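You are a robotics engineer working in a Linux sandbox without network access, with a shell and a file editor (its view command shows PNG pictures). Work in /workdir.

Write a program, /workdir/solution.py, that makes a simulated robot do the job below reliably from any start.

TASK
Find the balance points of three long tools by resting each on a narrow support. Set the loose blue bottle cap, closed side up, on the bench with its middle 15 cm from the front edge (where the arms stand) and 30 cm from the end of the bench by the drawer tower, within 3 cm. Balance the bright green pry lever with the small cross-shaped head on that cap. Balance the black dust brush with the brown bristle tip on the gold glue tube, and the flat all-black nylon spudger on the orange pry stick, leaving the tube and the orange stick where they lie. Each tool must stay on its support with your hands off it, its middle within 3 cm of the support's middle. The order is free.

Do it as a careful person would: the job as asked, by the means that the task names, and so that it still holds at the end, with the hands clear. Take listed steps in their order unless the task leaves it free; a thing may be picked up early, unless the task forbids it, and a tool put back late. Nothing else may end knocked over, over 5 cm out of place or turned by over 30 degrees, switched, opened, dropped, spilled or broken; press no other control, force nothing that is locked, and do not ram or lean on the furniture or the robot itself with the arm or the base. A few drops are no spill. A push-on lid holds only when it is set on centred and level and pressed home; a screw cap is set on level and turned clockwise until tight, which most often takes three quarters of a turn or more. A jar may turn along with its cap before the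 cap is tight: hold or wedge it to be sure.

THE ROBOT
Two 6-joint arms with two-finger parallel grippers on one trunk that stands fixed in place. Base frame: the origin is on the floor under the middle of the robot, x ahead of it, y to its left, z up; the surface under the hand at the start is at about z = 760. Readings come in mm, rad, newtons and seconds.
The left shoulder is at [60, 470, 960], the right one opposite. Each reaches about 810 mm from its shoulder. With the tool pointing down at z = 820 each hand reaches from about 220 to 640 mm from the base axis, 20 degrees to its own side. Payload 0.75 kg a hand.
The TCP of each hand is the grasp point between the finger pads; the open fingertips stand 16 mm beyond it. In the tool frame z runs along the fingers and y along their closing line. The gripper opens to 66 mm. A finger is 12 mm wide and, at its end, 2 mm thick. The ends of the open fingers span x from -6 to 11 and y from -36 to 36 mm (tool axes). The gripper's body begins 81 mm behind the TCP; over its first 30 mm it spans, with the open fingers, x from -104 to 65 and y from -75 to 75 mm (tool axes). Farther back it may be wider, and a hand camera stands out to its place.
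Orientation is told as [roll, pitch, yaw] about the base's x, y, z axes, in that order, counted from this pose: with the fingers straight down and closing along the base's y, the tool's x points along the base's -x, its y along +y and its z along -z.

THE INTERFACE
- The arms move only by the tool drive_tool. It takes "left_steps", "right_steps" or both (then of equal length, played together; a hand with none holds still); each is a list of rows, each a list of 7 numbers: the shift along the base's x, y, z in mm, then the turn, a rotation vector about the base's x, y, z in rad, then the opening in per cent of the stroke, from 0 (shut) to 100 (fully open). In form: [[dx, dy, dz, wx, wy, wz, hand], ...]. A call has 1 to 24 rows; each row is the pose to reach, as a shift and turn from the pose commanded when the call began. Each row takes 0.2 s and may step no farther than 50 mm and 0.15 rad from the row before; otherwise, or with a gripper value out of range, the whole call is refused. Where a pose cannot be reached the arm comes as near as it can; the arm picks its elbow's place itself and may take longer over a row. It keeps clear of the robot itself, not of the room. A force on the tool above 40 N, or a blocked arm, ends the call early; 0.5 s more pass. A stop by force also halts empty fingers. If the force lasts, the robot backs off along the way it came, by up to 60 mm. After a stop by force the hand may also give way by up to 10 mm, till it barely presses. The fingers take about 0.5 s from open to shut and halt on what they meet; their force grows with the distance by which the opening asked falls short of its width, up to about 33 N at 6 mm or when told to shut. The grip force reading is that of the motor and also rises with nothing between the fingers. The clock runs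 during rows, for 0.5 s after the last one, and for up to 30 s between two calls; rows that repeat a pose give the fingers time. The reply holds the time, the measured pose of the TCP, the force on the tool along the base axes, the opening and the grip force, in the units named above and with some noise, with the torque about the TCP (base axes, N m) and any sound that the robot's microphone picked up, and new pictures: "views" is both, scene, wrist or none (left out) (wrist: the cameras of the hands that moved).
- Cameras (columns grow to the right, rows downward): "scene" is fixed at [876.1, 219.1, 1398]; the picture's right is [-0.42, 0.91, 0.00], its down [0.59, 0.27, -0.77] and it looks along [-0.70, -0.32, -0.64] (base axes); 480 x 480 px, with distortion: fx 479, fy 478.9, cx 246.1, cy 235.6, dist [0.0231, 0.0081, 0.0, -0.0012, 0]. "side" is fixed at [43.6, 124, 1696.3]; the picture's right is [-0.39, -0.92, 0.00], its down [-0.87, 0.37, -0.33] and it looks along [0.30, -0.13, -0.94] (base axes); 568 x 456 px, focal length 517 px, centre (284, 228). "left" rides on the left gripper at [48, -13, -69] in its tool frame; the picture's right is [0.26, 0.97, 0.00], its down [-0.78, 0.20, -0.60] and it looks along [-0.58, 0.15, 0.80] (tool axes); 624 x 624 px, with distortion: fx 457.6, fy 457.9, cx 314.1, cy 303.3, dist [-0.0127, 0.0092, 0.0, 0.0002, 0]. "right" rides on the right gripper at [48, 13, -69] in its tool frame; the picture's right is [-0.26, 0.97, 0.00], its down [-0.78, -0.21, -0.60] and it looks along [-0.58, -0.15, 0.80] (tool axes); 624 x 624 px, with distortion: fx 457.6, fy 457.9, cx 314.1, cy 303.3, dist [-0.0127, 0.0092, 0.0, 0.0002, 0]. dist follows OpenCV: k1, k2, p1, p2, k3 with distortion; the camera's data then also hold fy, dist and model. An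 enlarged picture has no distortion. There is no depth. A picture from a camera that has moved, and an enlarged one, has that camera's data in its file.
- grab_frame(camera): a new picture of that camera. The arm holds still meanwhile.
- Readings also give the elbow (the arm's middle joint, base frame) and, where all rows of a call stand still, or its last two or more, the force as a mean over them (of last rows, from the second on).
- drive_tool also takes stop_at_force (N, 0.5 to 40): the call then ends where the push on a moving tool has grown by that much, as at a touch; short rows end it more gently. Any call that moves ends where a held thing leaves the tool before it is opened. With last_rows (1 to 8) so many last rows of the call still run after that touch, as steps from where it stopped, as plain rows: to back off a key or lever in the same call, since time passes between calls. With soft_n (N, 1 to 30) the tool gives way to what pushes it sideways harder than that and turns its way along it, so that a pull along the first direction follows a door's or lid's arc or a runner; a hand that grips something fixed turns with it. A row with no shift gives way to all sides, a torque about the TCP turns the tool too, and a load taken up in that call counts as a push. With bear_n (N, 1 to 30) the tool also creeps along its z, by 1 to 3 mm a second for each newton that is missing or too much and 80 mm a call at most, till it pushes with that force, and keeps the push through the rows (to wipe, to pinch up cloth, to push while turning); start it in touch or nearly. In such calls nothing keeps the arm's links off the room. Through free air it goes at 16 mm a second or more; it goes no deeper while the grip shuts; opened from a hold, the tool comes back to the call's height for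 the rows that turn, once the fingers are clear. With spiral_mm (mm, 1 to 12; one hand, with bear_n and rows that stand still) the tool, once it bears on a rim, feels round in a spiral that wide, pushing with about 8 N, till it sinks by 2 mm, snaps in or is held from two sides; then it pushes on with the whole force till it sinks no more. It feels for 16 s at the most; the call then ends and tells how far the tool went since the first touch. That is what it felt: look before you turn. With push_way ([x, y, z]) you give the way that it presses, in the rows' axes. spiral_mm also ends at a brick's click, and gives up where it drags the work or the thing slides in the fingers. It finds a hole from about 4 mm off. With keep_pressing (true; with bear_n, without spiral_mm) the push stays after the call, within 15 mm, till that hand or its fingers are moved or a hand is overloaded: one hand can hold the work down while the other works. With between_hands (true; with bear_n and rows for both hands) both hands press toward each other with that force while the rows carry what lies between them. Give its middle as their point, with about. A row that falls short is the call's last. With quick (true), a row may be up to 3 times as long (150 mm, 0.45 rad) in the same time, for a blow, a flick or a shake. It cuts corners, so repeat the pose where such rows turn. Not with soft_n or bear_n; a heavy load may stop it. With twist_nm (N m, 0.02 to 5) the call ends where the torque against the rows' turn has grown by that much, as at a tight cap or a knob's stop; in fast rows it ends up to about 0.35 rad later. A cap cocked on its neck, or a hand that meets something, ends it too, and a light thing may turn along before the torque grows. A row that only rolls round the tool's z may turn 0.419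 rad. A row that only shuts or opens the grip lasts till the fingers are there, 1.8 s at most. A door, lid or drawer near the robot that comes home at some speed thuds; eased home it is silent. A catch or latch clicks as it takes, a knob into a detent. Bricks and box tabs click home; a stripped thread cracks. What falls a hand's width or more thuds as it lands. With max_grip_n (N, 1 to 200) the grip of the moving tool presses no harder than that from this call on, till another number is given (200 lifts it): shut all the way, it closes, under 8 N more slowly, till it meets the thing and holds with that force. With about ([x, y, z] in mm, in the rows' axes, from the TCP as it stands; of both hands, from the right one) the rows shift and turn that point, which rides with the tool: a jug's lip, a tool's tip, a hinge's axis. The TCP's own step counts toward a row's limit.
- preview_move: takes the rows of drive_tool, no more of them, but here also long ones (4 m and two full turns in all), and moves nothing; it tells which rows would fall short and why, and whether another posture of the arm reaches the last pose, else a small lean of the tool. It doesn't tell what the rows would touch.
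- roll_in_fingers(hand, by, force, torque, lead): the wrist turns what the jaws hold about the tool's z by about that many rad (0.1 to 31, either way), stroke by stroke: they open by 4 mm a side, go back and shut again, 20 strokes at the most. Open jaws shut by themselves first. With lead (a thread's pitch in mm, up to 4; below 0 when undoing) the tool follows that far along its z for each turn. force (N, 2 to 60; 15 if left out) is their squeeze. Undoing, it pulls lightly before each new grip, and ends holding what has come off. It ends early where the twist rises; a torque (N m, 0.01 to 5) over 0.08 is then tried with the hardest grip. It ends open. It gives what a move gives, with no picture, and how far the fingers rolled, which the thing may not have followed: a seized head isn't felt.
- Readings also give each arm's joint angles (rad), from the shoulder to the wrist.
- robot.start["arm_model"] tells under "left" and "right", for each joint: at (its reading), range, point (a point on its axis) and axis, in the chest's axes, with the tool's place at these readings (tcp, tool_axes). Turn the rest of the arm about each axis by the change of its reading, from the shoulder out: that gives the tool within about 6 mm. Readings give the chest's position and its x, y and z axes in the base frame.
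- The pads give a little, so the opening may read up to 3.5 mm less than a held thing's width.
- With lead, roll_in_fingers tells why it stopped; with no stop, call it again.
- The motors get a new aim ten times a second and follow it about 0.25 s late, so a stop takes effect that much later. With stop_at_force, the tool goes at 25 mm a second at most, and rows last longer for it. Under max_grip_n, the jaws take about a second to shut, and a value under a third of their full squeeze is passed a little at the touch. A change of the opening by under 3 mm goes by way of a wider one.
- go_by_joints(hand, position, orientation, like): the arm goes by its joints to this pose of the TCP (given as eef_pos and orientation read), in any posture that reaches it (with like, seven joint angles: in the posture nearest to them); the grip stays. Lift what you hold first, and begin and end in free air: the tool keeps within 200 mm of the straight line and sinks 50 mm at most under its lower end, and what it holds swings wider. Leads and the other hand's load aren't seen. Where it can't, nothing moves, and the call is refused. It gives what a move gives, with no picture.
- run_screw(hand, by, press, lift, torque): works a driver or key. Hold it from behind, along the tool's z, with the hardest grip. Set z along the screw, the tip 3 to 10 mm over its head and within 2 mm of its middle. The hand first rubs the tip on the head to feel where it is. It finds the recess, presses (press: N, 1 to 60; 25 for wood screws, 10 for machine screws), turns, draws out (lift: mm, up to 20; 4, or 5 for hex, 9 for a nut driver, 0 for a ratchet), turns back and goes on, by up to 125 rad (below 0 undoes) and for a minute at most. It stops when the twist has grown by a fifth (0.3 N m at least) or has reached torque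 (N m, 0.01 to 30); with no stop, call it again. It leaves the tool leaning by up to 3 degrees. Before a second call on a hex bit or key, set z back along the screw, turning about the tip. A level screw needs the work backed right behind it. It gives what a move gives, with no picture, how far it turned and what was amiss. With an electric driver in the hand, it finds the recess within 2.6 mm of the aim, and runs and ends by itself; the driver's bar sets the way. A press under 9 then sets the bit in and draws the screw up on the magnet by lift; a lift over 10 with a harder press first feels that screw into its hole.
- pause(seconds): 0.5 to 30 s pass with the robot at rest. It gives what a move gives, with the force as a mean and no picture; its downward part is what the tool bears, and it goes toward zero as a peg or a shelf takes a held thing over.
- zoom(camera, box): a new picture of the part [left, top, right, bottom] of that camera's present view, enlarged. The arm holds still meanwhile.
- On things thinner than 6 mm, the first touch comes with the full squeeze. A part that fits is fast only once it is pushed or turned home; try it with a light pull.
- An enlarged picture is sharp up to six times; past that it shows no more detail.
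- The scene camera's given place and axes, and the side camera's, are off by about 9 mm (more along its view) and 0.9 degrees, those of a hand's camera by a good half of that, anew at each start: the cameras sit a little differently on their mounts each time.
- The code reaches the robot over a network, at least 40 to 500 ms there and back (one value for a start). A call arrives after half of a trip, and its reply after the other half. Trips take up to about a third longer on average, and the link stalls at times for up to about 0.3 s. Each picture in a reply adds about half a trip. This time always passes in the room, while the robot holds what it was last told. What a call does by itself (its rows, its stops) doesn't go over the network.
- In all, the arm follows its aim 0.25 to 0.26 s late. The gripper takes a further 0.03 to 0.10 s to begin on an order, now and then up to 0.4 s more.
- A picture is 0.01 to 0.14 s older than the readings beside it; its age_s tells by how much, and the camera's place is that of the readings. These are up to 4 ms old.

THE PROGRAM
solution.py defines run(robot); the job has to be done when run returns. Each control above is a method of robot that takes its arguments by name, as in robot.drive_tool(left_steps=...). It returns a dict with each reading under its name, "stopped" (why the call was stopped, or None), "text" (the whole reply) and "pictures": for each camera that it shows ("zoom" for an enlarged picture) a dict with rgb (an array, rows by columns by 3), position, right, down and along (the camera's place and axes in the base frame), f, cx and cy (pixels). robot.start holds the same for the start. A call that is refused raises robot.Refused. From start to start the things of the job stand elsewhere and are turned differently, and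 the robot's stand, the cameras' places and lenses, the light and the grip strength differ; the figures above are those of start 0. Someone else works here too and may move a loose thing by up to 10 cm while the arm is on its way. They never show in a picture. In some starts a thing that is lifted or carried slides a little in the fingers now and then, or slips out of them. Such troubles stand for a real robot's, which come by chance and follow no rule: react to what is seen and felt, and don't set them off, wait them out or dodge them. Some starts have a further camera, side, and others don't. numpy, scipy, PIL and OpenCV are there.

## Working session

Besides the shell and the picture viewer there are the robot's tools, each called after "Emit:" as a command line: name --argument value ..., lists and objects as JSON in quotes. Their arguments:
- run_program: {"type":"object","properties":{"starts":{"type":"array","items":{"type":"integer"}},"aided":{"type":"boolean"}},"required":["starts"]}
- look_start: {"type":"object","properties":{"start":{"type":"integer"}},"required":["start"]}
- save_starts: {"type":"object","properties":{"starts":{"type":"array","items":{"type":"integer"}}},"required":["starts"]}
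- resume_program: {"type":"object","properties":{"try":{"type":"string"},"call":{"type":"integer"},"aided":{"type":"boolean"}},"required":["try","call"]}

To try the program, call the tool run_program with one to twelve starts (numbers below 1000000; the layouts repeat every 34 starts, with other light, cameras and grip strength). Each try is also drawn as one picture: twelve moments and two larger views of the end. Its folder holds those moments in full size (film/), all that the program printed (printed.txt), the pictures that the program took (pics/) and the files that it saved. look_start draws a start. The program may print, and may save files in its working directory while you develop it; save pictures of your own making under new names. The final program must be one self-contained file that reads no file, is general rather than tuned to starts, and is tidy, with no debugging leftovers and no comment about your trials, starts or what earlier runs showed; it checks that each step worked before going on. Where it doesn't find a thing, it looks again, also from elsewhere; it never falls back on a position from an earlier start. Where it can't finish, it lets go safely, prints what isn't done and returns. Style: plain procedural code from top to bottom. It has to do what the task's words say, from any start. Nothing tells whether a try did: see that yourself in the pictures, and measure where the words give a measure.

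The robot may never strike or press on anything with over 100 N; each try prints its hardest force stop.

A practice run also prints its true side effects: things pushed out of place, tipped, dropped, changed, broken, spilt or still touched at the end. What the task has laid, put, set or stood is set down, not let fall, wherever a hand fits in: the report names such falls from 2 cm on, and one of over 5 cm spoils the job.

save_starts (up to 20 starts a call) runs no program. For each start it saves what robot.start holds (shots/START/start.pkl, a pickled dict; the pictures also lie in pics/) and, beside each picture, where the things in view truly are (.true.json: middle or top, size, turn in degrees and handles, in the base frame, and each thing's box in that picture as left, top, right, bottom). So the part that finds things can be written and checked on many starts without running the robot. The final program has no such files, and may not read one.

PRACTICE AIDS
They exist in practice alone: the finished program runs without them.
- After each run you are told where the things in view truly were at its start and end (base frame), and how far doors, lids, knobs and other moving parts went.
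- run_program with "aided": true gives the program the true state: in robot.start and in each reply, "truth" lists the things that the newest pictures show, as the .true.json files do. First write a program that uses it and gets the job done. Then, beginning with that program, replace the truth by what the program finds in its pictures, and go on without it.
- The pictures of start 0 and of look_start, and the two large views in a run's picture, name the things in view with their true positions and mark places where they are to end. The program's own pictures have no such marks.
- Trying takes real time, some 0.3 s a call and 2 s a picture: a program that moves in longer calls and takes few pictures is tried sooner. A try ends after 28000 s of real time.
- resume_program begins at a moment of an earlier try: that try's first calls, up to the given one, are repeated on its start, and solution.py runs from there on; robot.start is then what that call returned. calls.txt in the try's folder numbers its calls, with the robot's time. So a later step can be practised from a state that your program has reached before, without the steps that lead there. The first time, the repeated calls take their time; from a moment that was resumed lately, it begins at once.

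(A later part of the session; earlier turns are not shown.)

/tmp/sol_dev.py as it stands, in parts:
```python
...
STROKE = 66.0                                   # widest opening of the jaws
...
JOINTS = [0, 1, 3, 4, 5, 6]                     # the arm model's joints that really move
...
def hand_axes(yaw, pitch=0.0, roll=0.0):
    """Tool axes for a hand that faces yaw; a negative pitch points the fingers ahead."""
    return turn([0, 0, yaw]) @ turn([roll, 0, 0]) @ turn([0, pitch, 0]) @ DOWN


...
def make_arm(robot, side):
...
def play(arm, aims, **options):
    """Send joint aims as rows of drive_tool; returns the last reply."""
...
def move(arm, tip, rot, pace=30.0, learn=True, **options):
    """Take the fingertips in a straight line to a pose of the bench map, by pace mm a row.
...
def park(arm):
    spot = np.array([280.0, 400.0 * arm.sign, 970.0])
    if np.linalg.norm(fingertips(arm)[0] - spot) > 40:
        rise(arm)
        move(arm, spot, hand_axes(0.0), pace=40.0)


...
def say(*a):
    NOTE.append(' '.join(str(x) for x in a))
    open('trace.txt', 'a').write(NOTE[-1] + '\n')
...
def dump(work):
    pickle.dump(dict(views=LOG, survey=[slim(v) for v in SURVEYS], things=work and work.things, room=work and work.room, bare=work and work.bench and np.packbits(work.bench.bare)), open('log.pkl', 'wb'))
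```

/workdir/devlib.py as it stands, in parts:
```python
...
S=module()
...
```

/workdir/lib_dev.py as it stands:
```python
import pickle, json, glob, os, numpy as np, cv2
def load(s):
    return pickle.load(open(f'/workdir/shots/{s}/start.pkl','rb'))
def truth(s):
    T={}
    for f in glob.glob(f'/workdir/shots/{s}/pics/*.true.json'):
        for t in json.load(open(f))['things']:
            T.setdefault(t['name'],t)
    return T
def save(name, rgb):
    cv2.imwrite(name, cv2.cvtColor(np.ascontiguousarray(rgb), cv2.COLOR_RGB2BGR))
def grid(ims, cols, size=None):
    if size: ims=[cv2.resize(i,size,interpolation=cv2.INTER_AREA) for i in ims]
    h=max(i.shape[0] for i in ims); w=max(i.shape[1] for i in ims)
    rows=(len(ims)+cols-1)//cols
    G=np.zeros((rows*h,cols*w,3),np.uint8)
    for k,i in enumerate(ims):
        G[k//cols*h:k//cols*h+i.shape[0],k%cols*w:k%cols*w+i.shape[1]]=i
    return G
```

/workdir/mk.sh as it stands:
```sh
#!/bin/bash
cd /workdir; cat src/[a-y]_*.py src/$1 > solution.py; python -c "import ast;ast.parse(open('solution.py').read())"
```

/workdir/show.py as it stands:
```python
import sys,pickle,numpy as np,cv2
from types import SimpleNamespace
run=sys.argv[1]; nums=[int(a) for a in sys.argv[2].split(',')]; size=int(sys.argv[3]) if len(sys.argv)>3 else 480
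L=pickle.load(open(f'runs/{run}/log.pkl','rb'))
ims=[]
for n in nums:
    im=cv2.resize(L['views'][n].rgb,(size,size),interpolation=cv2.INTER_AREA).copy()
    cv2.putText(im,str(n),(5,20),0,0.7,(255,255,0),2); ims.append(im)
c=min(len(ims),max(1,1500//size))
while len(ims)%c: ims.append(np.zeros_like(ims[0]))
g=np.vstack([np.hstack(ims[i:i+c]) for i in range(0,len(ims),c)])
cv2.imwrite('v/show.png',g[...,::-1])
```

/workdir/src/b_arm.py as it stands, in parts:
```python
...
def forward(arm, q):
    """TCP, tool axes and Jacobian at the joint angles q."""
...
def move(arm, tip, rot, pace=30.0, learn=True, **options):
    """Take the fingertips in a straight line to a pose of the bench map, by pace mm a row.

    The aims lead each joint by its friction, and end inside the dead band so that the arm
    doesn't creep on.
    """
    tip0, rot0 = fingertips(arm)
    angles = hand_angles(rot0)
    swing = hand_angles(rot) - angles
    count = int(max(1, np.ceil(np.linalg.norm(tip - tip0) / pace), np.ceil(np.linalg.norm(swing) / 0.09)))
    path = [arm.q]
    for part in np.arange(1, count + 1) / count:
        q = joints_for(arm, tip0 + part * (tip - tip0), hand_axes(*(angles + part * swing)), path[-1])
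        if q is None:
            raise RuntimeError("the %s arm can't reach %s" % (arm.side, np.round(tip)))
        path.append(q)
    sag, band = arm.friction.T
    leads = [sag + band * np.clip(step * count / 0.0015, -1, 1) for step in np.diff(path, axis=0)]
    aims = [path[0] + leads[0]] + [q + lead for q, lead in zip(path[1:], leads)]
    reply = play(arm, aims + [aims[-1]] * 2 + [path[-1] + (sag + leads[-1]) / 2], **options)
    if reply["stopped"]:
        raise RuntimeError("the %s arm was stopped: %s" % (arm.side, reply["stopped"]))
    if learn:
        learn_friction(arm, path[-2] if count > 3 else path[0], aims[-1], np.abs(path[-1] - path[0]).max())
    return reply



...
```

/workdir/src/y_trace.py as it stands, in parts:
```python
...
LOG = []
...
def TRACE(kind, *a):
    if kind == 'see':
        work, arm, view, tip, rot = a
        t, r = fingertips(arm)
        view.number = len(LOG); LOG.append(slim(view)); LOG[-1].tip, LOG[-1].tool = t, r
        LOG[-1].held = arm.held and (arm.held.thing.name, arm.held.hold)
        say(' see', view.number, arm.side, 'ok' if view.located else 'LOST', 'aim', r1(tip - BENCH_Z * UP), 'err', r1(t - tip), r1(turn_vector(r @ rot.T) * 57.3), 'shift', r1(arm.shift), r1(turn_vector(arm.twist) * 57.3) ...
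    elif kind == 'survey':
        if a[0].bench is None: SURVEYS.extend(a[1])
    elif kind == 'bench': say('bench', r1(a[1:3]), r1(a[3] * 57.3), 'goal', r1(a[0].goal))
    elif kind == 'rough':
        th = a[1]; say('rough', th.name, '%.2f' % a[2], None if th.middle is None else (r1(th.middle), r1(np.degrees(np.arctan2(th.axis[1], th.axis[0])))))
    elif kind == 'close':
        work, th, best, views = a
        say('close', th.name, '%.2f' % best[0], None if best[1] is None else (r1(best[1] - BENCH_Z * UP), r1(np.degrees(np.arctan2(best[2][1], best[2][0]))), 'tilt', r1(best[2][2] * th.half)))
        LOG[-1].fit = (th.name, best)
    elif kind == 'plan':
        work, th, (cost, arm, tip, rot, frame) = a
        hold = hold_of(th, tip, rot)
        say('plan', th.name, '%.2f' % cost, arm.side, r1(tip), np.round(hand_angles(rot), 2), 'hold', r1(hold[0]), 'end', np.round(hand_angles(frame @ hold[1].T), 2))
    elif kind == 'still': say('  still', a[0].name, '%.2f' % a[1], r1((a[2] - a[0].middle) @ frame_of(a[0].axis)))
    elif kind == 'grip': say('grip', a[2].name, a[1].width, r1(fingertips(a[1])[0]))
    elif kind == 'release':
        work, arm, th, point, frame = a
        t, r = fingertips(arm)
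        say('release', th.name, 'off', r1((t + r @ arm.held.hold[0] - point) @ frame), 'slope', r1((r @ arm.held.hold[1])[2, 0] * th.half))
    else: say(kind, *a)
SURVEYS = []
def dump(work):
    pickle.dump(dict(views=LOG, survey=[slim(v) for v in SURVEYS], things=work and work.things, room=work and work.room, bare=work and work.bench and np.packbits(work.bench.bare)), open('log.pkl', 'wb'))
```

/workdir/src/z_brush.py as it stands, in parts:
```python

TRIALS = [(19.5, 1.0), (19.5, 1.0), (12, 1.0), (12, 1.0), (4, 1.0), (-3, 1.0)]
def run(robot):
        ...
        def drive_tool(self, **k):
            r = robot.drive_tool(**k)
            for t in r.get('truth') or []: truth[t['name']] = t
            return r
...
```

```bash
cd /workdir && python show.py 011_start0 15,16,18,21,26,27,29,35 370
```

```text
(no output)
```

View /workdir/v/show.png

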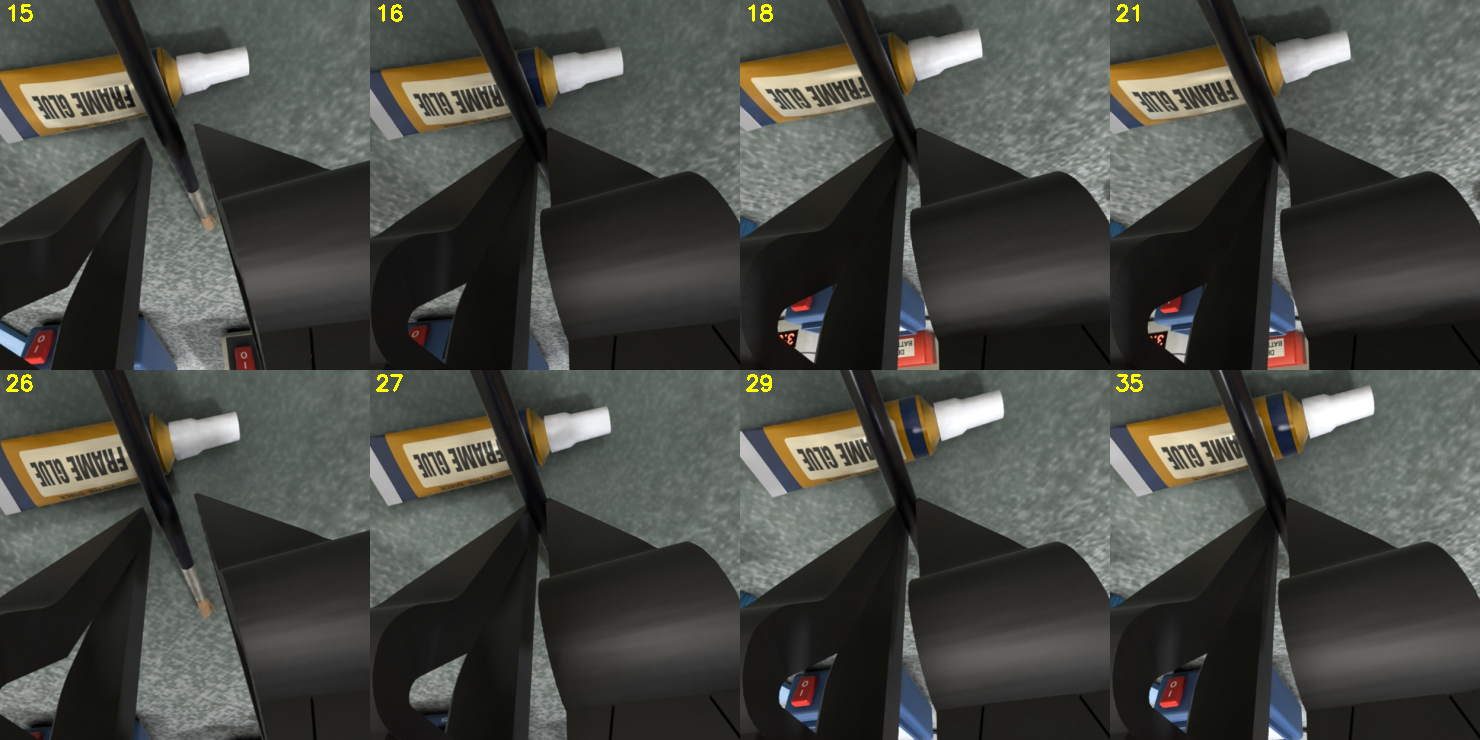

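```bash
cd /workdir && python - <<'E'
p='src/b_arm.py'; s=open(p).read()
s=s.replace('''    if learn:
        learn_friction''','''    TRACE("move", arm, path, aims, path[-1] + (sag + leads[-1]) / 2, learn)
    if learn:
        learn_friction''')
open(p,'w').write(s)
p='src/y_trace.py'; s=open(p).read()
s=s.replace("    elif kind == 'survey':","""    elif kind == 'move':
        arm, path, aims, last, learn = a
        MOVES.append(dict(side=arm.side, path=np.array(path), aims=np.array(aims), last=last, q=arm.q.copy(), learn=learn, friction=arm.friction.copy(), force=arm.force.copy(), view=len(LOG), jac=forward(arm, arm.q)[2], held=bool(arm.held)))
    elif kind == 'survey':""")
s=s.replace("SURVEYS = []","SURVEYS = []\nMOVES = []").replace("dict(views=LOG,","dict(views=LOG, moves=MOVES,")
open(p,'w').write(s)
p='src/z_brush.py'; s=open(p).read()
s=s.replace("TRIALS = [(19.5, 1.0), (19.5, 1.0), (12, 1.0), (12, 1.0), (4, 1.0), (-3, 1.0)]","TRIALS = [(8, 3.0), (8, 4.5), (8, 6.0), (8, 7.5)]")
open(p,'w').write(s)
E
./mk.sh z_brush.py
```

```text
(no output)
```

Emit:
run_program --starts '[0,23]' --aided true

```text
start 0: the program ran to its end; ended at 229 s after 80 calls; force stops 0; side effects: none; picture: runs/012_start0/film.png
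truly, at the start (base frame, mm): bottle cap middle [470.0, -160.0, 768.0], turned -90.0 degrees; repair bench top [410.0, 360.0, 760.0], turned -90.0 degrees; pry lever middle [406.0, -352.0, 762.0], turned -90.0 degrees; dust brush middle [286.0, 107.0, 764.0], turned -90.0 degrees; glue tube middle [391.0, -43.0, 769.0], turned 0.0 degrees; nylon spudger middle [285.0, 138.0, 762.0], turned -90.0 degrees; pry stick middle [400.0, 201.0, 761.0], turned -155.0 degrees; charger switch middle [564.0, -166.0, 783.0], turned to -12.0 degrees (shut -12.0, open 12.0); glue cap middle [391.0, -2.0, 769.0], turned 0.0 degrees; screen cloth middle [569.0, -277.0, 763.0], its own corners [[496.0, -218.0, 763.0], [511.0, -345.0, 765.0], [639.0, -335.0, 763.0], [623.0, -208.0, 763.0]], 100% lying open; screw dish middle [515.0, 125.0, 767.0], turned -90.0 degrees; water bottle middle [527.0, -402.0, 844.0], turned 155.0 degrees; battery charger middle [640.0, -140.0, 787.0], turned -93.0 degrees; battery clip middle [672.0, -142.0, 813.0], turned to -0.0 degrees (shut 0.0, open 100.0); warming plate switch middle [622.0, -15.0, 791.0], turned to -12.0 degrees (shut -12.0, open 12.0); temperature dial middle [613.0, 22.0, 790.0], turned to 0.0 degrees (shut 0.0, open 120.0)
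truly, at the end (base frame, mm): bottle cap middle [470.0, -160.0, 768.0], turned -90.0 degrees; repair bench top [410.0, 360.0, 760.0], turned -90.0 degrees; pry lever middle [406.0, -352.0, 762.0], turned -90.0 degrees; dust brush middle [385.0, -33.0, 778.0], turned 34.0 degrees; glue tube middle [391.0, -42.0, 769.0], turned 0.0 degrees; nylon spudger middle [285.0, 138.0, 762.0], turned -90.0 degrees; pry stick middle [400.0, 201.0, 761.0], turned -155.0 degrees; water bottle middle [527.0, -402.0, 844.0], turned 155.0 degrees; screen cloth middle [569.0, -277.0, 763.0], its own corners [[496.0, -218.0, 763.0], [511.0, -345.0, 765.0], [639.0, -335.0, 763.0], [623.0, -208.0, 763.0]], 100% lying open; charger switch middle [564.0, -166.0, 783.0], turned to -12.0 degrees (shut -12.0, open 12.0); screw dish middle [515.0, 125.0, 767.0], turned -90.0 degrees
truly, parts that move: charger switch turns from -12 (shut) to 12 (open) degrees: -12 at the start, -12 to -12 on the way, -12 at the end; battery clip turns from 0 (shut) to 100 (open) degrees: -0 at the start, -0 to -0 on the way, -0 at the end; warming plate switch turns from -12 (shut) to 12 (open) degrees: -12 at the start, -12 to -12 on the way, -12 at the end; temperature dial turns from 0 (shut) to 120 (open) degrees: 0 at the start, 0 to 0 on the way, 0 at the end; start key slides from 0 (shut) to 2 (open) mm: -0 at the start, -0 to -0 on the way, -0 at the end

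start 23: the program ran to its end; ended at 204 s after 80 calls; force stops 0; side effects: none; picture: runs/012_start23/film.png
truly, at the start (base frame, mm): bottle cap middle [470.0, -210.0, 768.0], turned -90.0 degrees; repair bench top [410.0, 310.0, 760.0], turned -90.0 degrees; pry lever middle [354.0, -251.0, 762.0], turned -90.0 degrees; dust brush middle [313.0, 10.0, 764.0], turned -90.0 degrees; glue tube middle [391.0, -93.0, 769.0], turned 0.0 degrees; nylon spudger middle [308.0, 219.0, 762.0], turned -90.0 degrees; pry stick middle [292.0, 72.0, 761.0], turned 11.0 degrees; glue cap middle [391.0, -52.0, 769.0], turned 0.0 degrees; charger switch middle [564.0, -216.0, 783.0], turned to -12.0 degrees (shut -12.0, open 12.0); water bottle middle [540.0, -446.0, 844.0], turned 71.0 degrees; screw dish middle [515.0, 75.0, 767.0], turned -90.0 degrees; screen cloth middle [569.0, -327.0, 763.0], its own corners [[496.0, -268.0, 763.0], [511.0, -395.0, 765.0], [639.0, -385.0, 763.0], [623.0, -258.0, 763.0]], 100% lying open; battery charger middle [640.0, -190.0, 787.0], turned -93.0 degrees; battery clip middle [672.0, -192.0, 813.0], turned to -0.0 degrees (shut 0.0, open 100.0); warming plate switch middle [622.0, -65.0, 791.0], turned to -12.0 degrees (shut -12.0, open 12.0); temperature dial middle [613.0, -28.0, 790.0], turned to 0.0 degrees (shut 0.0, open 120.0)
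truly, at the end (base frame, mm): bottle cap middle [470.0, -210.0, 768.0], turned -90.0 degrees; repair bench top [410.0, 310.0, 760.0], turned -90.0 degrees; pry lever middle [354.0, -251.0, 762.0], turned -90.0 degrees; dust brush middle [385.0, -82.0, 778.0], turned -97.0 degrees; glue tube middle [391.0, -92.0, 769.0], turned 0.0 degrees; nylon spudger middle [308.0, 219.0, 762.0], turned -90.0 degrees; pry stick middle [292.0, 72.0, 761.0], turned 11.0 degrees; water bottle middle [540.0, -446.0, 844.0], turned 71.0 degrees; screen cloth middle [569.0, -327.0, 763.0], its own corners [[496.0, -268.0, 763.0], [511.0, -395.0, 765.0], [639.0, -385.0, 763.0], [623.0, -258.0, 763.0]], 100% lying open; charger switch middle [564.0, -216.0, 783.0], turned to -12.0 degrees (shut -12.0, open 12.0); glue cap middle [391.0, -51.0, 769.0], turned 0.0 degrees
truly, parts that move: charger switch turns from -12 (shut) to 12 (open) degrees: -12 at the start, -12 to -12 on the way, -12 at the end; battery clip turns from 0 (shut) to 100 (open) degrees: -0 at the start, -0 to -0 on the way, -0 at the end; warming plate switch turns from -12 (shut) to 12 (open) degrees: -12 at the start, -12 to -12 on the way, -12 at the end; temperature dial turns from 0 (shut) to 120 (open) degrees: 0 at the start, 0 to 0 on the way, 0 at the end; start key slides from 0 (shut) to 2 (open) mm: -0 at the start, -0 to -0 on the way, -0 at the end
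```

```bash
cd /workdir; for s in 0 23; do grep -vE "^ see|rough|still|TRUTH glue" runs/012_start$s/trace.txt; done
```

```text
bench [214.0, -452.0] 0.0 goal [364.0, -152.0, 760.0]
close tube 0.24 ([393.4, -42.0, 9.0], 89.6, 'tilt', 0.0)
close brush 0.36 ([288.3, 105.2, 4.7], -0.2, 'tilt', -0.6)
TRIAL 8 3.0
plan brush 0.21 left [314.5, 105.2, 760.7] [-0.   -0.15 -0.  ] hold [22.3, 0.0, -6.3] end [-0.01 -0.15 -0.2 ]
grip brush 5.6 [313.5, 105.9, 761.5]
release brush off [-0.0, 0.9, -0.6] slope 0.6
close brush 0.36 ([388.0, -33.3, 19.6], -1.6, 'tilt', 18.1)
TRUTH dust brush [386.0, -32.0, 779.0] -96.0 25 [756.0, 801.0]
RESULT middle in tube [8.6, 5.4, 10.6] axis [-0.02  -0.978  0.207]
TRIAL 8 4.5
plan brush 0.09 right [415.7, -34.1, 781.7] [-0.03 -0.21  0.  ] hold [23.0, 0.0, -3.6] end [-0.01  0.    0.  ]
grip brush 5.9 [414.9, -36.9, 779.2]
release brush off [0.5, 0.2, -0.5] slope -0.1
close brush 0.38 ([387.9, -38.8, 18.9], -0.5, 'tilt', 17.1)
TRUTH dust brush [387.0, -37.0, 778.0] 35.0 98 [757.0, 799.0]
RESULT middle in tube [3.2, 5.5, 9.9] axis [-0.001 -0.981  0.196]
TRIAL 8 6.0
plan brush 0.09 right [417.0, -39.0, 781.0] [-0.01 -0.2   0.  ] hold [23.0, -0.0, -3.6] end [-0.01  0.    0.  ]
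grip brush 5.9 [417.2, -38.6, 780.7]
release brush off [0.2, -0.6, 0.1] slope 0.1
close brush 0.35 ([387.8, -34.2, 19.3], -2.2, 'tilt', 17.8)
TRUTH dust brush [386.0, -32.0, 778.0] 34.0 98 [757.0, 800.0]
RESULT middle in tube [7.8, 5.7, 10.3] axis [-0.031 -0.979  0.203]
TRIAL 8 7.5
plan brush 0.08 right [418.3, -35.4, 782.0] [-0.04 -0.2   0.  ] hold [23.0, 0.0, -3.6] end [-0.01  0.    0.  ]
grip brush 5.9 [417.7, -35.9, 778.3]
release brush off [0.8, -0.6, 0.4] slope -0.0
close brush 0.36 ([386.2, -34.3, 19.0], -2.5, 'tilt', 17.1)
TRUTH dust brush [385.0, -33.0, 778.0] 34.0 98 [757.0, 799.0]
RESULT middle in tube [7.7, 7.2, 10.0] axis [-0.036 -0.98   0.196]
bench [214.0, -503.0] 0.0 goal [364.0, -203.0, 760.0]
close tube 0.19 ([396.0, -91.1, 9.0], 89.3, 'tilt', 0.0)
close brush 0.29 ([316.9, 10.6, 5.4], -0.3, 'tilt', -0.3)
TRIAL 8 3.0
plan brush 0.08 right [344.1, 10.3, 760.0] [-0.01  0.    0.  ] hold [23.0, -0.0, -3.6] end [-0.01  0.    0.  ]
grip brush 5.6 [344.5, 11.1, 762.4]
release brush off [0.1, 0.2, -0.2] slope -0.2
close brush 0.31 ([391.7, -81.4, 19.4], -3.0, 'tilt', 19.5)
TRUTH dust brush [387.0, -81.0, 779.0] -97.0 25 [756.0, 801.0]
RESULT middle in tube [9.6, 4.4, 10.4] axis [-0.038 -0.974  0.222]
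TRIAL 8 4.5
plan brush 0.08 right [419.3, -82.8, 782.0] [-0.05 -0.22  0.  ] hold [23.0, -0.0, -3.6] end [-0.01 -0.    0.  ]
grip brush 6.1 [418.4, -82.7, 780.7]
release brush off [-0.1, -1.3, 0.1] slope -0.0
close brush 0.30 ([389.8, -84.0, 19.8], -2.5, 'tilt', 17.6)
TRUTH dust brush [386.0, -83.0, 778.0] -97.0 25 [756.0, 800.0]
RESULT middle in tube [7.0, 6.4, 10.8] axis [-0.03  -0.979  0.201]
TRIAL 8 6.0
plan brush 0.08 right [418.9, -85.3, 782.1] [-0.04 -0.2   0.  ] hold [23.0, -0.0, -3.6] end [-0.01 -0.    0.  ]
grip brush 6.1 [418.6, -84.4, 782.0]
release brush off [0.6, 0.5, 0.4] slope 0.0
close brush 0.29 ([390.7, -82.2, 19.0], -2.8, 'tilt', 19.4)
TRUTH dust brush [387.0, -82.0, 779.0] -97.0 25 [756.0, 801.0]
RESULT middle in tube [8.8, 5.5, 10.0] axis [-0.035 -0.974  0.222]
TRIAL 8 7.5
plan brush 0.08 right [421.2, -83.7, 782.3] [-0.05 -0.22  0.  ] hold [23.0, -0.0, -3.6] end [-0.01  0.    0.  ]
grip brush 5.9 [421.2, -83.1, 781.9]
release brush off [0.9, 0.0, -0.2] slope 0.2
close brush 0.29 ([390.1, -82.9, 18.6], -2.8, 'tilt', 18.9)
TRUTH dust brush [385.0, -82.0, 778.0] -97.0 24 [756.0, 800.0]
RESULT middle in tube [8.1, 6.0, 9.6] axis [-0.035 -0.976  0.216]
```

```bash
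cd /workdir && cat > t22.py <<'E'
import pickle,numpy as np,sys
from types import SimpleNamespace
np.set_printoptions(precision=1,suppress=True,linewidth=220)
L=pickle.load(open(f'runs/{sys.argv[1]}/log.pkl','rb'))
for m in L['moves'][int(sys.argv[2]):int(sys.argv[3])]:
    want=(m['path'][-1]-m['path'][0])*1e3; err=(m['q']-m['path'][-1])*1e3; lag=(m['aims'][-1]-m['q'])*1e3
    f=lambda a:' '.join('%6.1f'%x for x in a)
    print(m['side'][0],'%2d'%m['view'],'n%2d'%(len(m['path'])-1),'L' if m['learn'] else '-','want',' '.join('%5.0f'%x for x in want[:4]),'| err',f(err[:4]),'| lag',f(lag[:4]),'| sag',f(m['friction'][:3,0]*1e3),'band',f(m['friction'][:3,1]*1e3),'| xyz',f((m['jac']@err/1e3)[:3]))
E
python t22.py 012_start0 20 76
```

```text
l  5 n 4 L want     1    83    -5   -10 | err    0.8   -2.1    0.0    1.8 | lag    2.8   30.6  -32.3    0.7 | sag    0.7   10.2  -23.4 band    3.0   18.2    8.9 | xyz    0.0   -1.5    1.0
l  6 n 5 - want    -0    28     3    -8 | err    0.2   -5.8    5.5    3.9 | lag    0.5   35.8  -19.9   -1.3 | sag    0.7   11.7  -23.4 band    3.0   18.3    8.9 | xyz   -1.2    0.8    1.2
l  7 n 5 - want     0   -63    -9    14 | err   -0.9    3.5   -6.1    6.8 | lag    1.6  -10.1  -26.2    2.8 | sag    0.7   11.7  -23.4 band    3.0   18.3    8.9 | xyz    0.2   -1.3   -0.2
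l  8 n12 L want   -70   444  -834   176 | err    0.8   -0.5   17.8    9.2 | lag   -3.0   30.5  -50.1    0.4 | sag    0.7   11.7  -23.4 band    3.0   18.3    8.9 | xyz   -3.6    1.6   -5.2
l  9 n 2 L want    -1    13   -16   -16 | err   -0.4    5.6   -6.6   -5.4 | lag   -1.2   24.9  -43.3   -1.1 | sag   -0.1   12.2  -41.0 band    3.0   18.3    9.0 | xyz    1.7   -0.4   -1.1
l 10 n 1 L want    -1     0    -6    11 | err    0.3   -1.1    1.4    0.1 | lag   -3.2   12.6  -47.6    3.1 | sag   -0.1    9.0  -37.2 band    3.0   18.3    9.0 | xyz   -0.0   -0.2    0.3
l 11 n 4 - want    -0     7     1    -1 | err    0.7   -2.4    7.0   -6.5 | lag   -1.2   29.7  -41.5    4.7 | sag   -0.1    9.0  -37.9 band    3.0   18.3    9.0 | xyz   -0.1    1.3   -0.7
l 12 n 4 - want    -6   -63    21     2 | err    1.4   13.9   -0.2   -1.8 | lag   -4.4  -23.2  -28.7    4.9 | sag   -0.1    9.0  -37.9 band    3.0   18.3    9.0 | xyz   -1.6    1.3   -8.4
l 12 n 3 L want    -0   -74  -103     0 | err   -0.5   15.6   -7.2   -0.8 | lag    0.5  -25.0  -39.7    1.7 | sag   -0.1    9.0  -37.9 band    3.0   18.3    9.0 | xyz    0.8   -0.3   -7.0
l 12 n 4 L want   123  -152   239   180 | err    3.3    1.1   -5.6   -1.2 | lag   -0.4  -24.8  -17.0    4.3 | sag   -0.1   -3.4  -31.5 band    3.0   20.3    9.0 | xyz   -1.6   -0.9    1.0
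l 13 n 3 L want   -80  -259   456    24 | err   -2.3   -5.8   -8.6    1.9 | lag   -3.8  -18.9   -8.7    2.3 | sag   -3.2   -4.4  -26.6 band    2.9   20.3    9.3 | xyz    1.6   -1.1    5.5
l 14 n10 L want  -679  -853   705  -199 | err  -17.1  -15.4  -30.7   15.0 | lag   13.2   -3.7   21.9  -19.0 | sag   -0.9    1.2  -18.2 band    2.9   20.3    9.3 | xyz    1.0    0.8   12.6
r 14 n14 L want   629  1155 -1174  -200 | err    5.2   15.8   23.4  -18.3 | lag    1.9   14.0  -24.5    6.4 | sag    4.1   13.1    7.6 band    3.0   16.7    8.8 | xyz   -1.3   -2.0  -15.0
r 14 n 2 L want    -5    32    36    10 | err    1.8   -4.1    5.7    3.0 | lag   -6.0   18.2  -12.5   10.3 | sag   -1.1   -2.6  -15.6 band    3.0   16.6    8.8 | xyz   -2.1   -0.3    0.5
r 15 n 4 L want    -3    37    39    -5 | err    0.1    0.7   11.6   -1.5 | lag   -5.5   16.3  -23.0    5.8 | sag   -2.4    0.5  -19.3 band    3.1   16.6    7.9 | xyz   -0.9   -1.3   -3.6
r 16 n 3 - want    -1    17    -5     3 | err    0.9   -1.7   -2.9    0.8 | lag   -4.4   18.2  -32.1   10.3 | sag   -2.4   -0.1  -27.6 band    3.1   16.6    7.4 | xyz    0.6    2.1    1.9
r 17 n 2 - want     1     3     3    -7 | err   -0.8   -1.1    7.7   -0.1 | lag    0.5   17.6  -27.9    4.4 | sag   -2.4   -0.1  -27.6 band    3.1   16.6    7.4 | xyz   -1.2   -2.6   -1.7
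r 18 n 3 - want    -0   -20    -6     3 | err   -0.4   11.6   -7.0    1.4 | lag   -2.1  -28.3  -28.0    9.7 | sag   -2.4   -0.1  -27.6 band    3.1   16.6    7.4 | xyz   -0.1   -0.2   -4.5
r 19 n 3 L want   -65   101  -217   203 | err   -1.8   -5.8   -4.5    3.8 | lag   -3.7   22.3  -30.5    7.3 | sag   -2.4   -0.1  -27.6 band    3.1   16.6    7.4 | xyz    0.9    0.6    4.6
r 20 n 3 L want     2    23     5    -9 | err    1.9   -2.7   16.7   -6.0 | lag    0.3   24.5  -33.2    6.8 | sag   -0.8    5.2  -23.7 band    3.1   16.6    7.2 | xyz   -1.0   -1.3   -3.2
r 21 n 1 L want     1     2   -15    -0 | err   -1.3    2.4   -2.1    4.4 | lag    0.7   21.0  -35.0    2.2 | sag   -1.9    6.7  -32.6 band    3.0   16.6    4.5 | xyz   -0.6   -0.6   -0.8
r 22 n 3 - want    -1     2    10     2 | err    0.6    4.1   -8.2   -2.0 | lag   -4.5   18.2  -19.2    8.4 | sag   -1.9    5.7  -31.7 band    3.0   16.6    4.3 | xyz    0.5    0.5    0.1
r 23 n 4 - want     0   -42   -23     0 | err    0.1   12.8    0.6   -2.2 | lag   -1.8  -23.7  -36.6    6.7 | sag   -1.9    5.7  -31.7 band    3.0   16.6    4.3 | xyz   -0.7   -1.5   -7.4
r 23 n 3 L want    -0   -69  -118     1 | err   -0.6   16.9  -13.0    0.1 | lag   -1.3  -27.8  -23.0    4.6 | sag   -1.9    5.7  -31.7 band    3.0   16.6    4.3 | xyz    0.3   -0.1   -5.7
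r 23 n 4 L want   123  -378   659    -1 | err    0.2   -3.3  -10.0   -6.0 | lag    0.9  -23.4   -6.1    7.1 | sag   -1.9   -7.2  -20.2 band    3.0   19.5    4.2 | xyz    2.4    1.9    4.4
r 24 n 3 L want    75   278  -480    13 | err   -0.4   -4.1   15.5    2.0 | lag    1.3   19.6  -30.1   10.4 | sag   -2.0   -3.9  -10.4 band    3.0   19.5    4.2 | xyz   -1.5   -2.5   -2.4
r 25 n 4 L want  -144   -56   119  -174 | err   -1.3    8.8   -7.7    1.2 | lag   -3.3  -28.5  -13.6    3.9 | sag   -1.7   -0.1  -25.5 band    3.0   19.6    4.3 | xyz    1.2    0.8   -2.5
r 25 n 3 L want     1    41    68   -10 | err    1.7    1.5    0.6   -1.4 | lag    0.3   18.1  -15.0    5.4 | sag   -0.5   -0.1  -18.8 band    3.0   19.6    4.5 | xyz   -1.0   -0.3   -1.0
r 26 n 4 L want    -2    47    23    -2 | err    0.7    0.1    4.1   -0.6 | lag   -4.2   18.0  -19.0    5.6 | sag   -0.5   -1.4  -19.3 band    3.0   19.6    4.5 | xyz   -0.5   -0.0   -1.2
r 27 n 4 - want    -2    20    -2     1 | err    0.8   -2.3    4.5    5.3 | lag   -4.3   20.4  -31.2    5.0 | sag   -0.5   -1.5  -22.2 band    3.0   19.6    4.5 | xyz   -1.5    0.4   -0.1
r 28 n 3 - want    -0   -20    -6     3 | err    0.1    5.6    5.7    1.4 | lag   -0.7  -26.7  -32.5    9.1 | sag   -0.5   -1.5  -22.2 band    3.0   19.6    4.5 | xyz   -1.3   -1.1   -4.8
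r 29 n 3 L want   -57   109  -231   188 | err   -1.5   -4.4    7.2    6.1 | lag   -2.0   22.5  -33.9    4.3 | sag   -0.5   -1.5  -22.2 band    3.0   19.6    4.5 | xyz   -1.2   -0.9    0.4
r 30 n 3 L want     2    22    -6   -12 | err    2.1    0.2   -3.9   -0.8 | lag    1.7   21.9  -29.5    0.2 | sag    0.9    2.5  -28.7 band    3.0   19.6    4.7 | xyz    0.1    1.7    1.0
r 31 n 4 - want     1     8     2    -5 | err   -0.7   -4.3    6.7   -0.3 | lag    1.5   26.4  -28.7    0.2 | sag   -0.3    2.4  -26.6 band    2.9   19.6    4.6 | xyz    0.2   -0.5    0.5
r 32 n 4 - want    -0   -42   -21     0 | err   -0.7    8.9    0.6   -0.4 | lag    0.2  -26.1  -31.8    3.7 | sag   -0.3    2.4  -26.6 band    2.9   19.6    4.6 | xyz   -0.4   -1.3   -5.2
r 32 n 3 L want    -0   -66  -112     1 | err    0.7   13.3   -6.6    1.3 | lag   -1.0  -30.5  -24.7    2.2 | sag   -0.3    2.4  -26.6 band    2.9   19.6    4.6 | xyz   -0.0    1.1   -5.6
r 32 n 4 L want   127  -367   638    -3 | err    0.6   -3.1   -9.7   -3.9 | lag    1.9  -26.3   -6.5    3.8 | sag   -0.3   -8.0  -20.8 band    2.9   21.4    4.6 | xyz    1.4    1.4    4.2
r 33 n 3 L want    74   275  -475    11 | err    1.5   -3.7   13.4    0.4 | lag    0.5   20.1  -29.2    8.6 | sag   -0.9   -5.0  -11.2 band    2.9   21.3    4.7 | xyz   -1.8   -1.5   -1.9
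r 34 n 4 L want  -143   -36    85  -181 | err   -0.1    7.0   -7.7   -3.7 | lag   -5.1  -29.9  -11.8    7.1 | sag   -2.4   -1.4  -24.3 band    2.9   21.4    4.7 | xyz    1.5    0.8   -1.4
r 34 n 3 L want     0    41    68    -5 | err   -0.3  -41.5    0.7    0.3 | lag   -1.8   16.9  -20.3    6.4 | sag   -2.3  -46.0  -24.3 band    2.9   21.3    4.7 | xyz    2.3    3.1   23.4
r 35 n 6 L want    -1    87    27    -5 | err    0.6  -44.3    4.5    1.0 | lag   -3.6   19.6  -24.7    5.5 | sag   -2.3  -46.0  -24.9 band    2.9   21.3    4.7 | xyz    2.4    4.5   23.9
r 36 n 1 L want    -1    45    -7     2 | err    1.3   12.0   -3.8    1.5 | lag   -5.1   18.5  -29.1   10.2 | sag   -2.3   20.1  -28.2 band    2.9   10.4    4.7 | xyz   -1.9   -1.1   -5.8
r 36 n 3 - want    -1     6    10    -4 | err   -0.1    7.0   -2.8    2.6 | lag   -4.7   14.7  -18.9    2.8 | sag   -2.3   13.6  -26.0 band    2.9    8.1    4.3 | xyz   -0.3    0.2   -3.2
r 37 n 2 - want    -0   -19    -6     3 | err   -0.7   18.4    2.1    1.3 | lag   -1.6  -13.0  -32.4    9.2 | sag   -2.3   13.6  -26.0 band    2.9    8.1    4.3 | xyz   -1.4   -2.0  -10.9
r 38 n 3 L want   -60    82  -200   199 | err   -1.0    0.6    9.2    8.0 | lag   -4.2   21.1  -39.6    2.5 | sag   -2.3   13.6  -26.0 band    2.9    8.1    4.3 | xyz   -1.6   -0.4   -3.0
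r 39 n 2 L want     1    18   -10   -11 | err   -0.7   -1.4    3.7   -2.1 | lag    0.4   22.5  -42.5    0.3 | sag   -1.4   13.0  -34.4 band    2.9    8.1    4.4 | xyz    1.0   -0.0   -0.3
r 40 n 3 - want     2     7    -0    -1 | err   -1.2   -0.7   -1.4   -1.2 | lag    2.6   22.6  -36.2    0.9 | sag   -1.4   13.8  -36.4 band    2.9    8.1    4.4 | xyz    0.7   -0.6    0.8
r 41 n 4 - want    -0   -43   -21     0 | err   -0.6   27.5   -8.4   -0.1 | lag   -1.0  -21.9  -32.4    2.4 | sag   -1.4   13.8  -36.4 band    2.9    8.1    4.4 | xyz   -1.8   -2.8  -13.1
r 41 n 3 L want    -0   -77  -123     1 | err    0.3   30.1   -7.1   -1.0 | lag   -1.7  -24.4  -33.7    3.4 | sag   -1.4   13.8  -36.4 band    2.9    8.1    4.4 | xyz   -0.8   -1.1  -14.8
r 41 n 4 L want   131  -397   661    -7 | err    0.7    2.4  -17.8   -3.3 | lag    0.7  -24.3   -7.7    2.8 | sag   -1.4  -12.4  -30.0 band    2.9    9.5    4.4 | xyz    1.5    1.9    3.9
r 42 n 3 L want    74   268  -464     9 | err    0.7  -15.8   -2.8   -4.6 | lag    0.1   10.5  -14.1   12.2 | sag   -2.1  -14.8  -12.4 band    2.9    9.5    4.5 | xyz    1.0    0.7    9.5
r 43 n11 L want  -772 -1158  1268    18 | err  -12.6   -5.9  -21.0   22.2 | lag    7.0   -3.2   15.8  -10.0 | sag   -2.8    0.6   -9.7 band    2.9    9.7    4.5 | xyz    0.5    1.6    7.6
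```

```bash
cd /workdir && ls runs/009_start0/film runs/009_start0; python - <<'E'
import cv2
im=cv2.imread('runs/009_start0/film.png'); c=im[795:945,170:520]
cv2.imwrite('v/a.png',cv2.resize(c,None,fx=4,fy=4,interpolation=cv2.INTER_CUBIC))
E
```

```text
runs/009_start0:
calls.txt
film
film.png
log.pkl
pics
printed.txt
solution.py
trace.txt

runs/009_start0/film:
00_0s.png
01_23s.png
02_36s.png
03_70s.png
04_90s.png
05_101s.png
06_120s.png
07_135s.png
08_165s.png
09_199s.png
10_224s.png
11_251s.png
```

View /workdir/v/a.png

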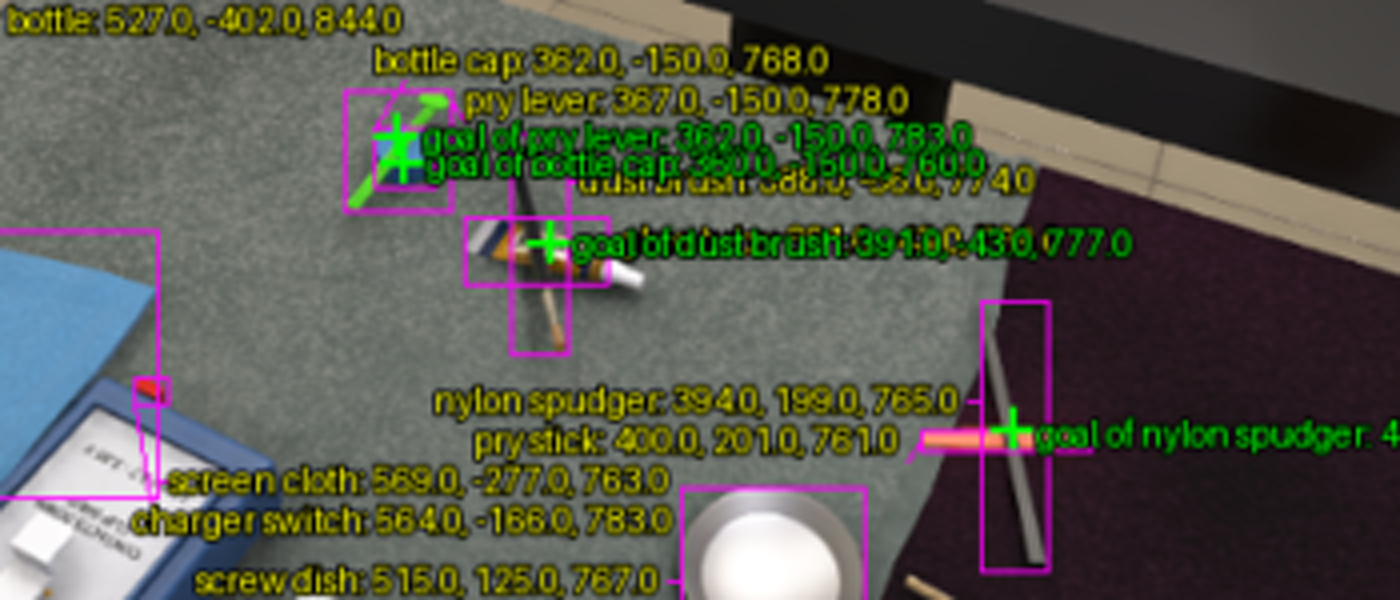

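```bash
cd /workdir
cat > t23.py <<'E'
from devlib import *
import sys
np.set_printoptions(precision=1)
D={}
for run,s in (('012_start0',0),('012_start23',23)):
    L=pickle.load(open(f'runs/{run}/log.pkl','rb')); rb=types.SimpleNamespace(start=load(s))
    for side in ('left','right'):
        arm=S.make_arm(rb,side); rows=[]
        for m in L['moves']:
            if m['side']!=side: continue
            pos,rot,J=S.forward(arm,m['q'])
            wrist=pos+rot@(arm.tool.T@(arm.points[4]-arm.tcp))
            lw=(J[:3]+np.cross(J[3:].T,wrist-pos).T)[2]
            rows.append((m,J[2],lw))
        D[run,side]=rows
for j in range(6):
    print('joint',j)
    for k,rows in D.items():
        X=[];y=[];sp=[]
        for m,lt,lw in rows:
            want=m['path'][-1][j]-m['path'][0][j]; last=m['path'][-1][j]-m['path'][-2][j]; got=m['q'][j]-m['path'][0][j]
            if abs(want)<0.008 or got*np.sign(want)<0.004 or last*want<=0: continue
            d=np.sign(want); l=(lw[j] if j<3 else lt[j])/100
            X.append([1,l,d,d*abs(l),last*10,m['q'][j]]); y.append((m['aims'][-1][j]-m['q'][j])*1e3)
        X=np.array(X);y=np.array(y)
        if len(y)<12: continue
        out=[]
        for cols in ([0,2],[0,1,2],[0,1,2,3],[0,1,2,3,4],[0,1,2,3,4,5]):
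            w=np.linalg.lstsq(X[:,cols],y,rcond=1e-4)[0]; out.append(np.sqrt(((y-X[:,cols]@w)**2).sum()/(len(y)-len(cols))))
            if len(cols)==5: w5=w
        print('  ',k,len(y),np.array(out),w5,w,'l',X[:,1].min().round(1),X[:,1].max().round(1))
E
python t23.py
```

```text
joint 0
   ('012_start0', 'left') 13 [5.5 5.8 6.1 5.1 2.7] [ 2.2  0.   4.8  0.  -8.4] [ 14.6   0.    3.1   0.   -1.3 -14.9] l 0.0 0.0
   ('012_start0', 'right') 22 [3.5 3.6 3.7 3.3 1.6] [ 0.6  0.   4.3  0.  -5.3] [ 7.9 -0.   4.6  0.  -3.2 -9.2] l 0.0 0.0
   ('012_start23', 'right') 27 [3.6 3.7 3.7 3.8 2.2] [-2.3 -0.   1.4  0.  -1.4] [  6.6  -0.    2.1   0.   -0.3 -10.9] l 0.0 0.0
joint 1
   ('012_start0', 'left') 20 [8.3 5.8 5.9 5.9 3.5] [28.   5.2 18.2  0.9 -4.6] [92.7 24.9  9.8  2.   3.2 51.7] l -5.7 -2.2
   ('012_start0', 'right') 42 [6.6 4.8 3.6 3.4 2.5] [11.4  2.8  5.4  3.4 -3.7] [86.5 24.4  6.1  2.9  0.5 52. ] l -5.7 -2.3
   ('012_start23', 'right') 55 [5.3 3.7 3.  2.9 3. ] [18.8  4.3  8.1  3.  -2.5] [26.8  6.6  7.8  3.  -1.8  5.5] l -5.6 -2.2
joint 2
   ('012_start0', 'left') 18 [17.6 17.5 17.9 18.5 10.6] [-75.2 -22.2 -28.5  14.8  -5.3] [-198.3  -47.4   26.1   -7.8   -0.7   35.5] l -3.0 -2.3
   ('012_start0', 'right') 38 [14.  13.  13.  13.   5.2] [-302.  -100.   -73.3   28.5    3.5] [-287.5  -79.1  157.2  -53.     0.3   34.1] l -3.0 -2.7
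   ('012_start23', 'right') 46 [10.1  8.5  8.6  8.4  4.9] [-218.4  -71.8   15.1   -2.4    4.6] [-217.8  -59.2   56.8  -17.9    1.    25.2] l -3.0 -2.6
joint 3
   ('012_start0', 'left') 17 [6.  5.7 5.9 6.1 6. ] [ -1.1 -10.7   5.3  -1.4   3.3] [ -2.7  38.9   6.3  -7.5   2.5 -75.2] l -0.2 0.6
   ('012_start0', 'right') 22 [7.1 6.4 6.6 6.8 6.8] [  1.7 -15.9   2.6   4.7   2.5] [   1.9 -114.9    2.4    5.8    2.8  177.5] l -0.4 0.6
   ('012_start23', 'right') 30 [6.6 6.5 6.6 6.7 6.8] [ 8.7 -4.4  2.8 -6.3  0.2] [  8.8 -15.1   2.8  -6.6   0.2  18.8] l -0.4 0.6
joint 4
   ('012_start0', 'left') 19 [14.   9.9  9.9 10.  10.3] [  2.7 -21.8   5.8   7.5  -7.8] [ 10.2 -18.    6.5   7.   -7.5  -6.1] l -0.5 0.9
   ('012_start0', 'right') 39 [7.2 5.2 5.3 5.3 5.2] [ 12.1 -20.4   4.5  -4.3   0.3] [ 32.7  -3.3   5.6 -12.8   0.8 -15.8] l -0.3 0.9
   ('012_start23', 'right') 53 [6.2 5.7 5.5 5.6 5.3] [  9.7  -2.7   4.5 -14.9   0.7] [ 35.2  16.8   5.2 -18.7   1.8 -21.3] l -0.2 0.9
joint 5
   ('012_start0', 'left') 18 [6.5 6.7 7.  6.5 6.5] [-0.8  0.   2.8 -0.  -9.9] [ 4.4 -0.   3.1  0.  -7.8 -6.4] l -0.0 0.0
   ('012_start0', 'right') 28 [4.1 4.2 4.3 3.9 3.4] [-1.6  0.   2.1  0.  -6. ] [ 3.6 -0.   2.9  0.  -5.5 -6.6] l -0.0 0.0
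   ('012_start23', 'right') 39 [4.1 4.2 4.3 4.2 3.3] [-6.  -0.   0.6 -0.  -2.5] [  2.7   0.    1.8   0.   -2.2 -10.2] l -0.0 0.0
```

```bash
cd /workdir && cat > src/z_id2.py <<'E'


def run(robot):
    out = []
    for side in ("left", "right"):
        arm = make_arm(robot, side)
        move(arm, np.array([390.0, 60.0 * arm.sign, 840.0]), hand_axes(-0.4 * arm.sign, -0.1))
        base = arm.q.copy()
        def send(tag, aim, rows=1):
            r = play(arm, [aim] * rows)
            out.append((side, tag, r['time_s'], aim.copy(), arm.q.copy(), np.array(r[side + '_joint angles'])[JOINTS], arm.force.copy()))
        unit_step = np.array([1.0, 3.0, 2.0, 1.0, 1.0, 1.0]) / 1000
        off = np.array([0, 0, -0.025, 0, 0, 0])
        for k in list(range(0, 16)) + list(range(16, -16, -1)) + list(range(-16, 17)):
            send('stair', base + off + k * unit_step)
        for k in range(6): send('hold', base + off + 16 * unit_step, 5)
        for k in (12, 8, 4, 0, -4):
            for _ in range(2): send('back', base + off + k * unit_step, 5)
        for opening in (0, 9, 10, 11, 14, 17, 16, 12, 0):
            arm.grip = 100 * opening / STROKE
            r = robot.drive_tool(**{side + "_steps": [[0.0] * 6 + [arm.grip]]})
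            say('grip', opening, r['time_s'], r[side + '_grip_width'], r['text'][-200:] if opening == 10 else '')
        r = robot.drive_tool(**{side + "_steps": [[0.0] * 6 + [100 * w / STROKE] for w in np.arange(6, 18, 0.5)]})
        say('ramp', r['time_s'], r[side + '_grip_width'])
        r = robot.drive_tool(**{side + "_steps": [[0.0] * 6 + [0.0]]}); say('shut', r['time_s'], r[side + '_grip_width'])
        r = robot.drive_tool(**{side + "_steps": [[0.0, 0, 0.02 * w, 0, 0, 0] + [100 * w / STROKE] for w in np.arange(6, 18, 0.5)]})
        say('ramp2', r['time_s'], r[side + '_grip_width'])
        arm.command = (arm.command[0] + [0, 0, 0.35], arm.command[1])
        park(arm)
    pickle.dump(out, open('id.pkl', 'wb'))
E
./mk.sh z_id2.py
```

```text
(no output)
```

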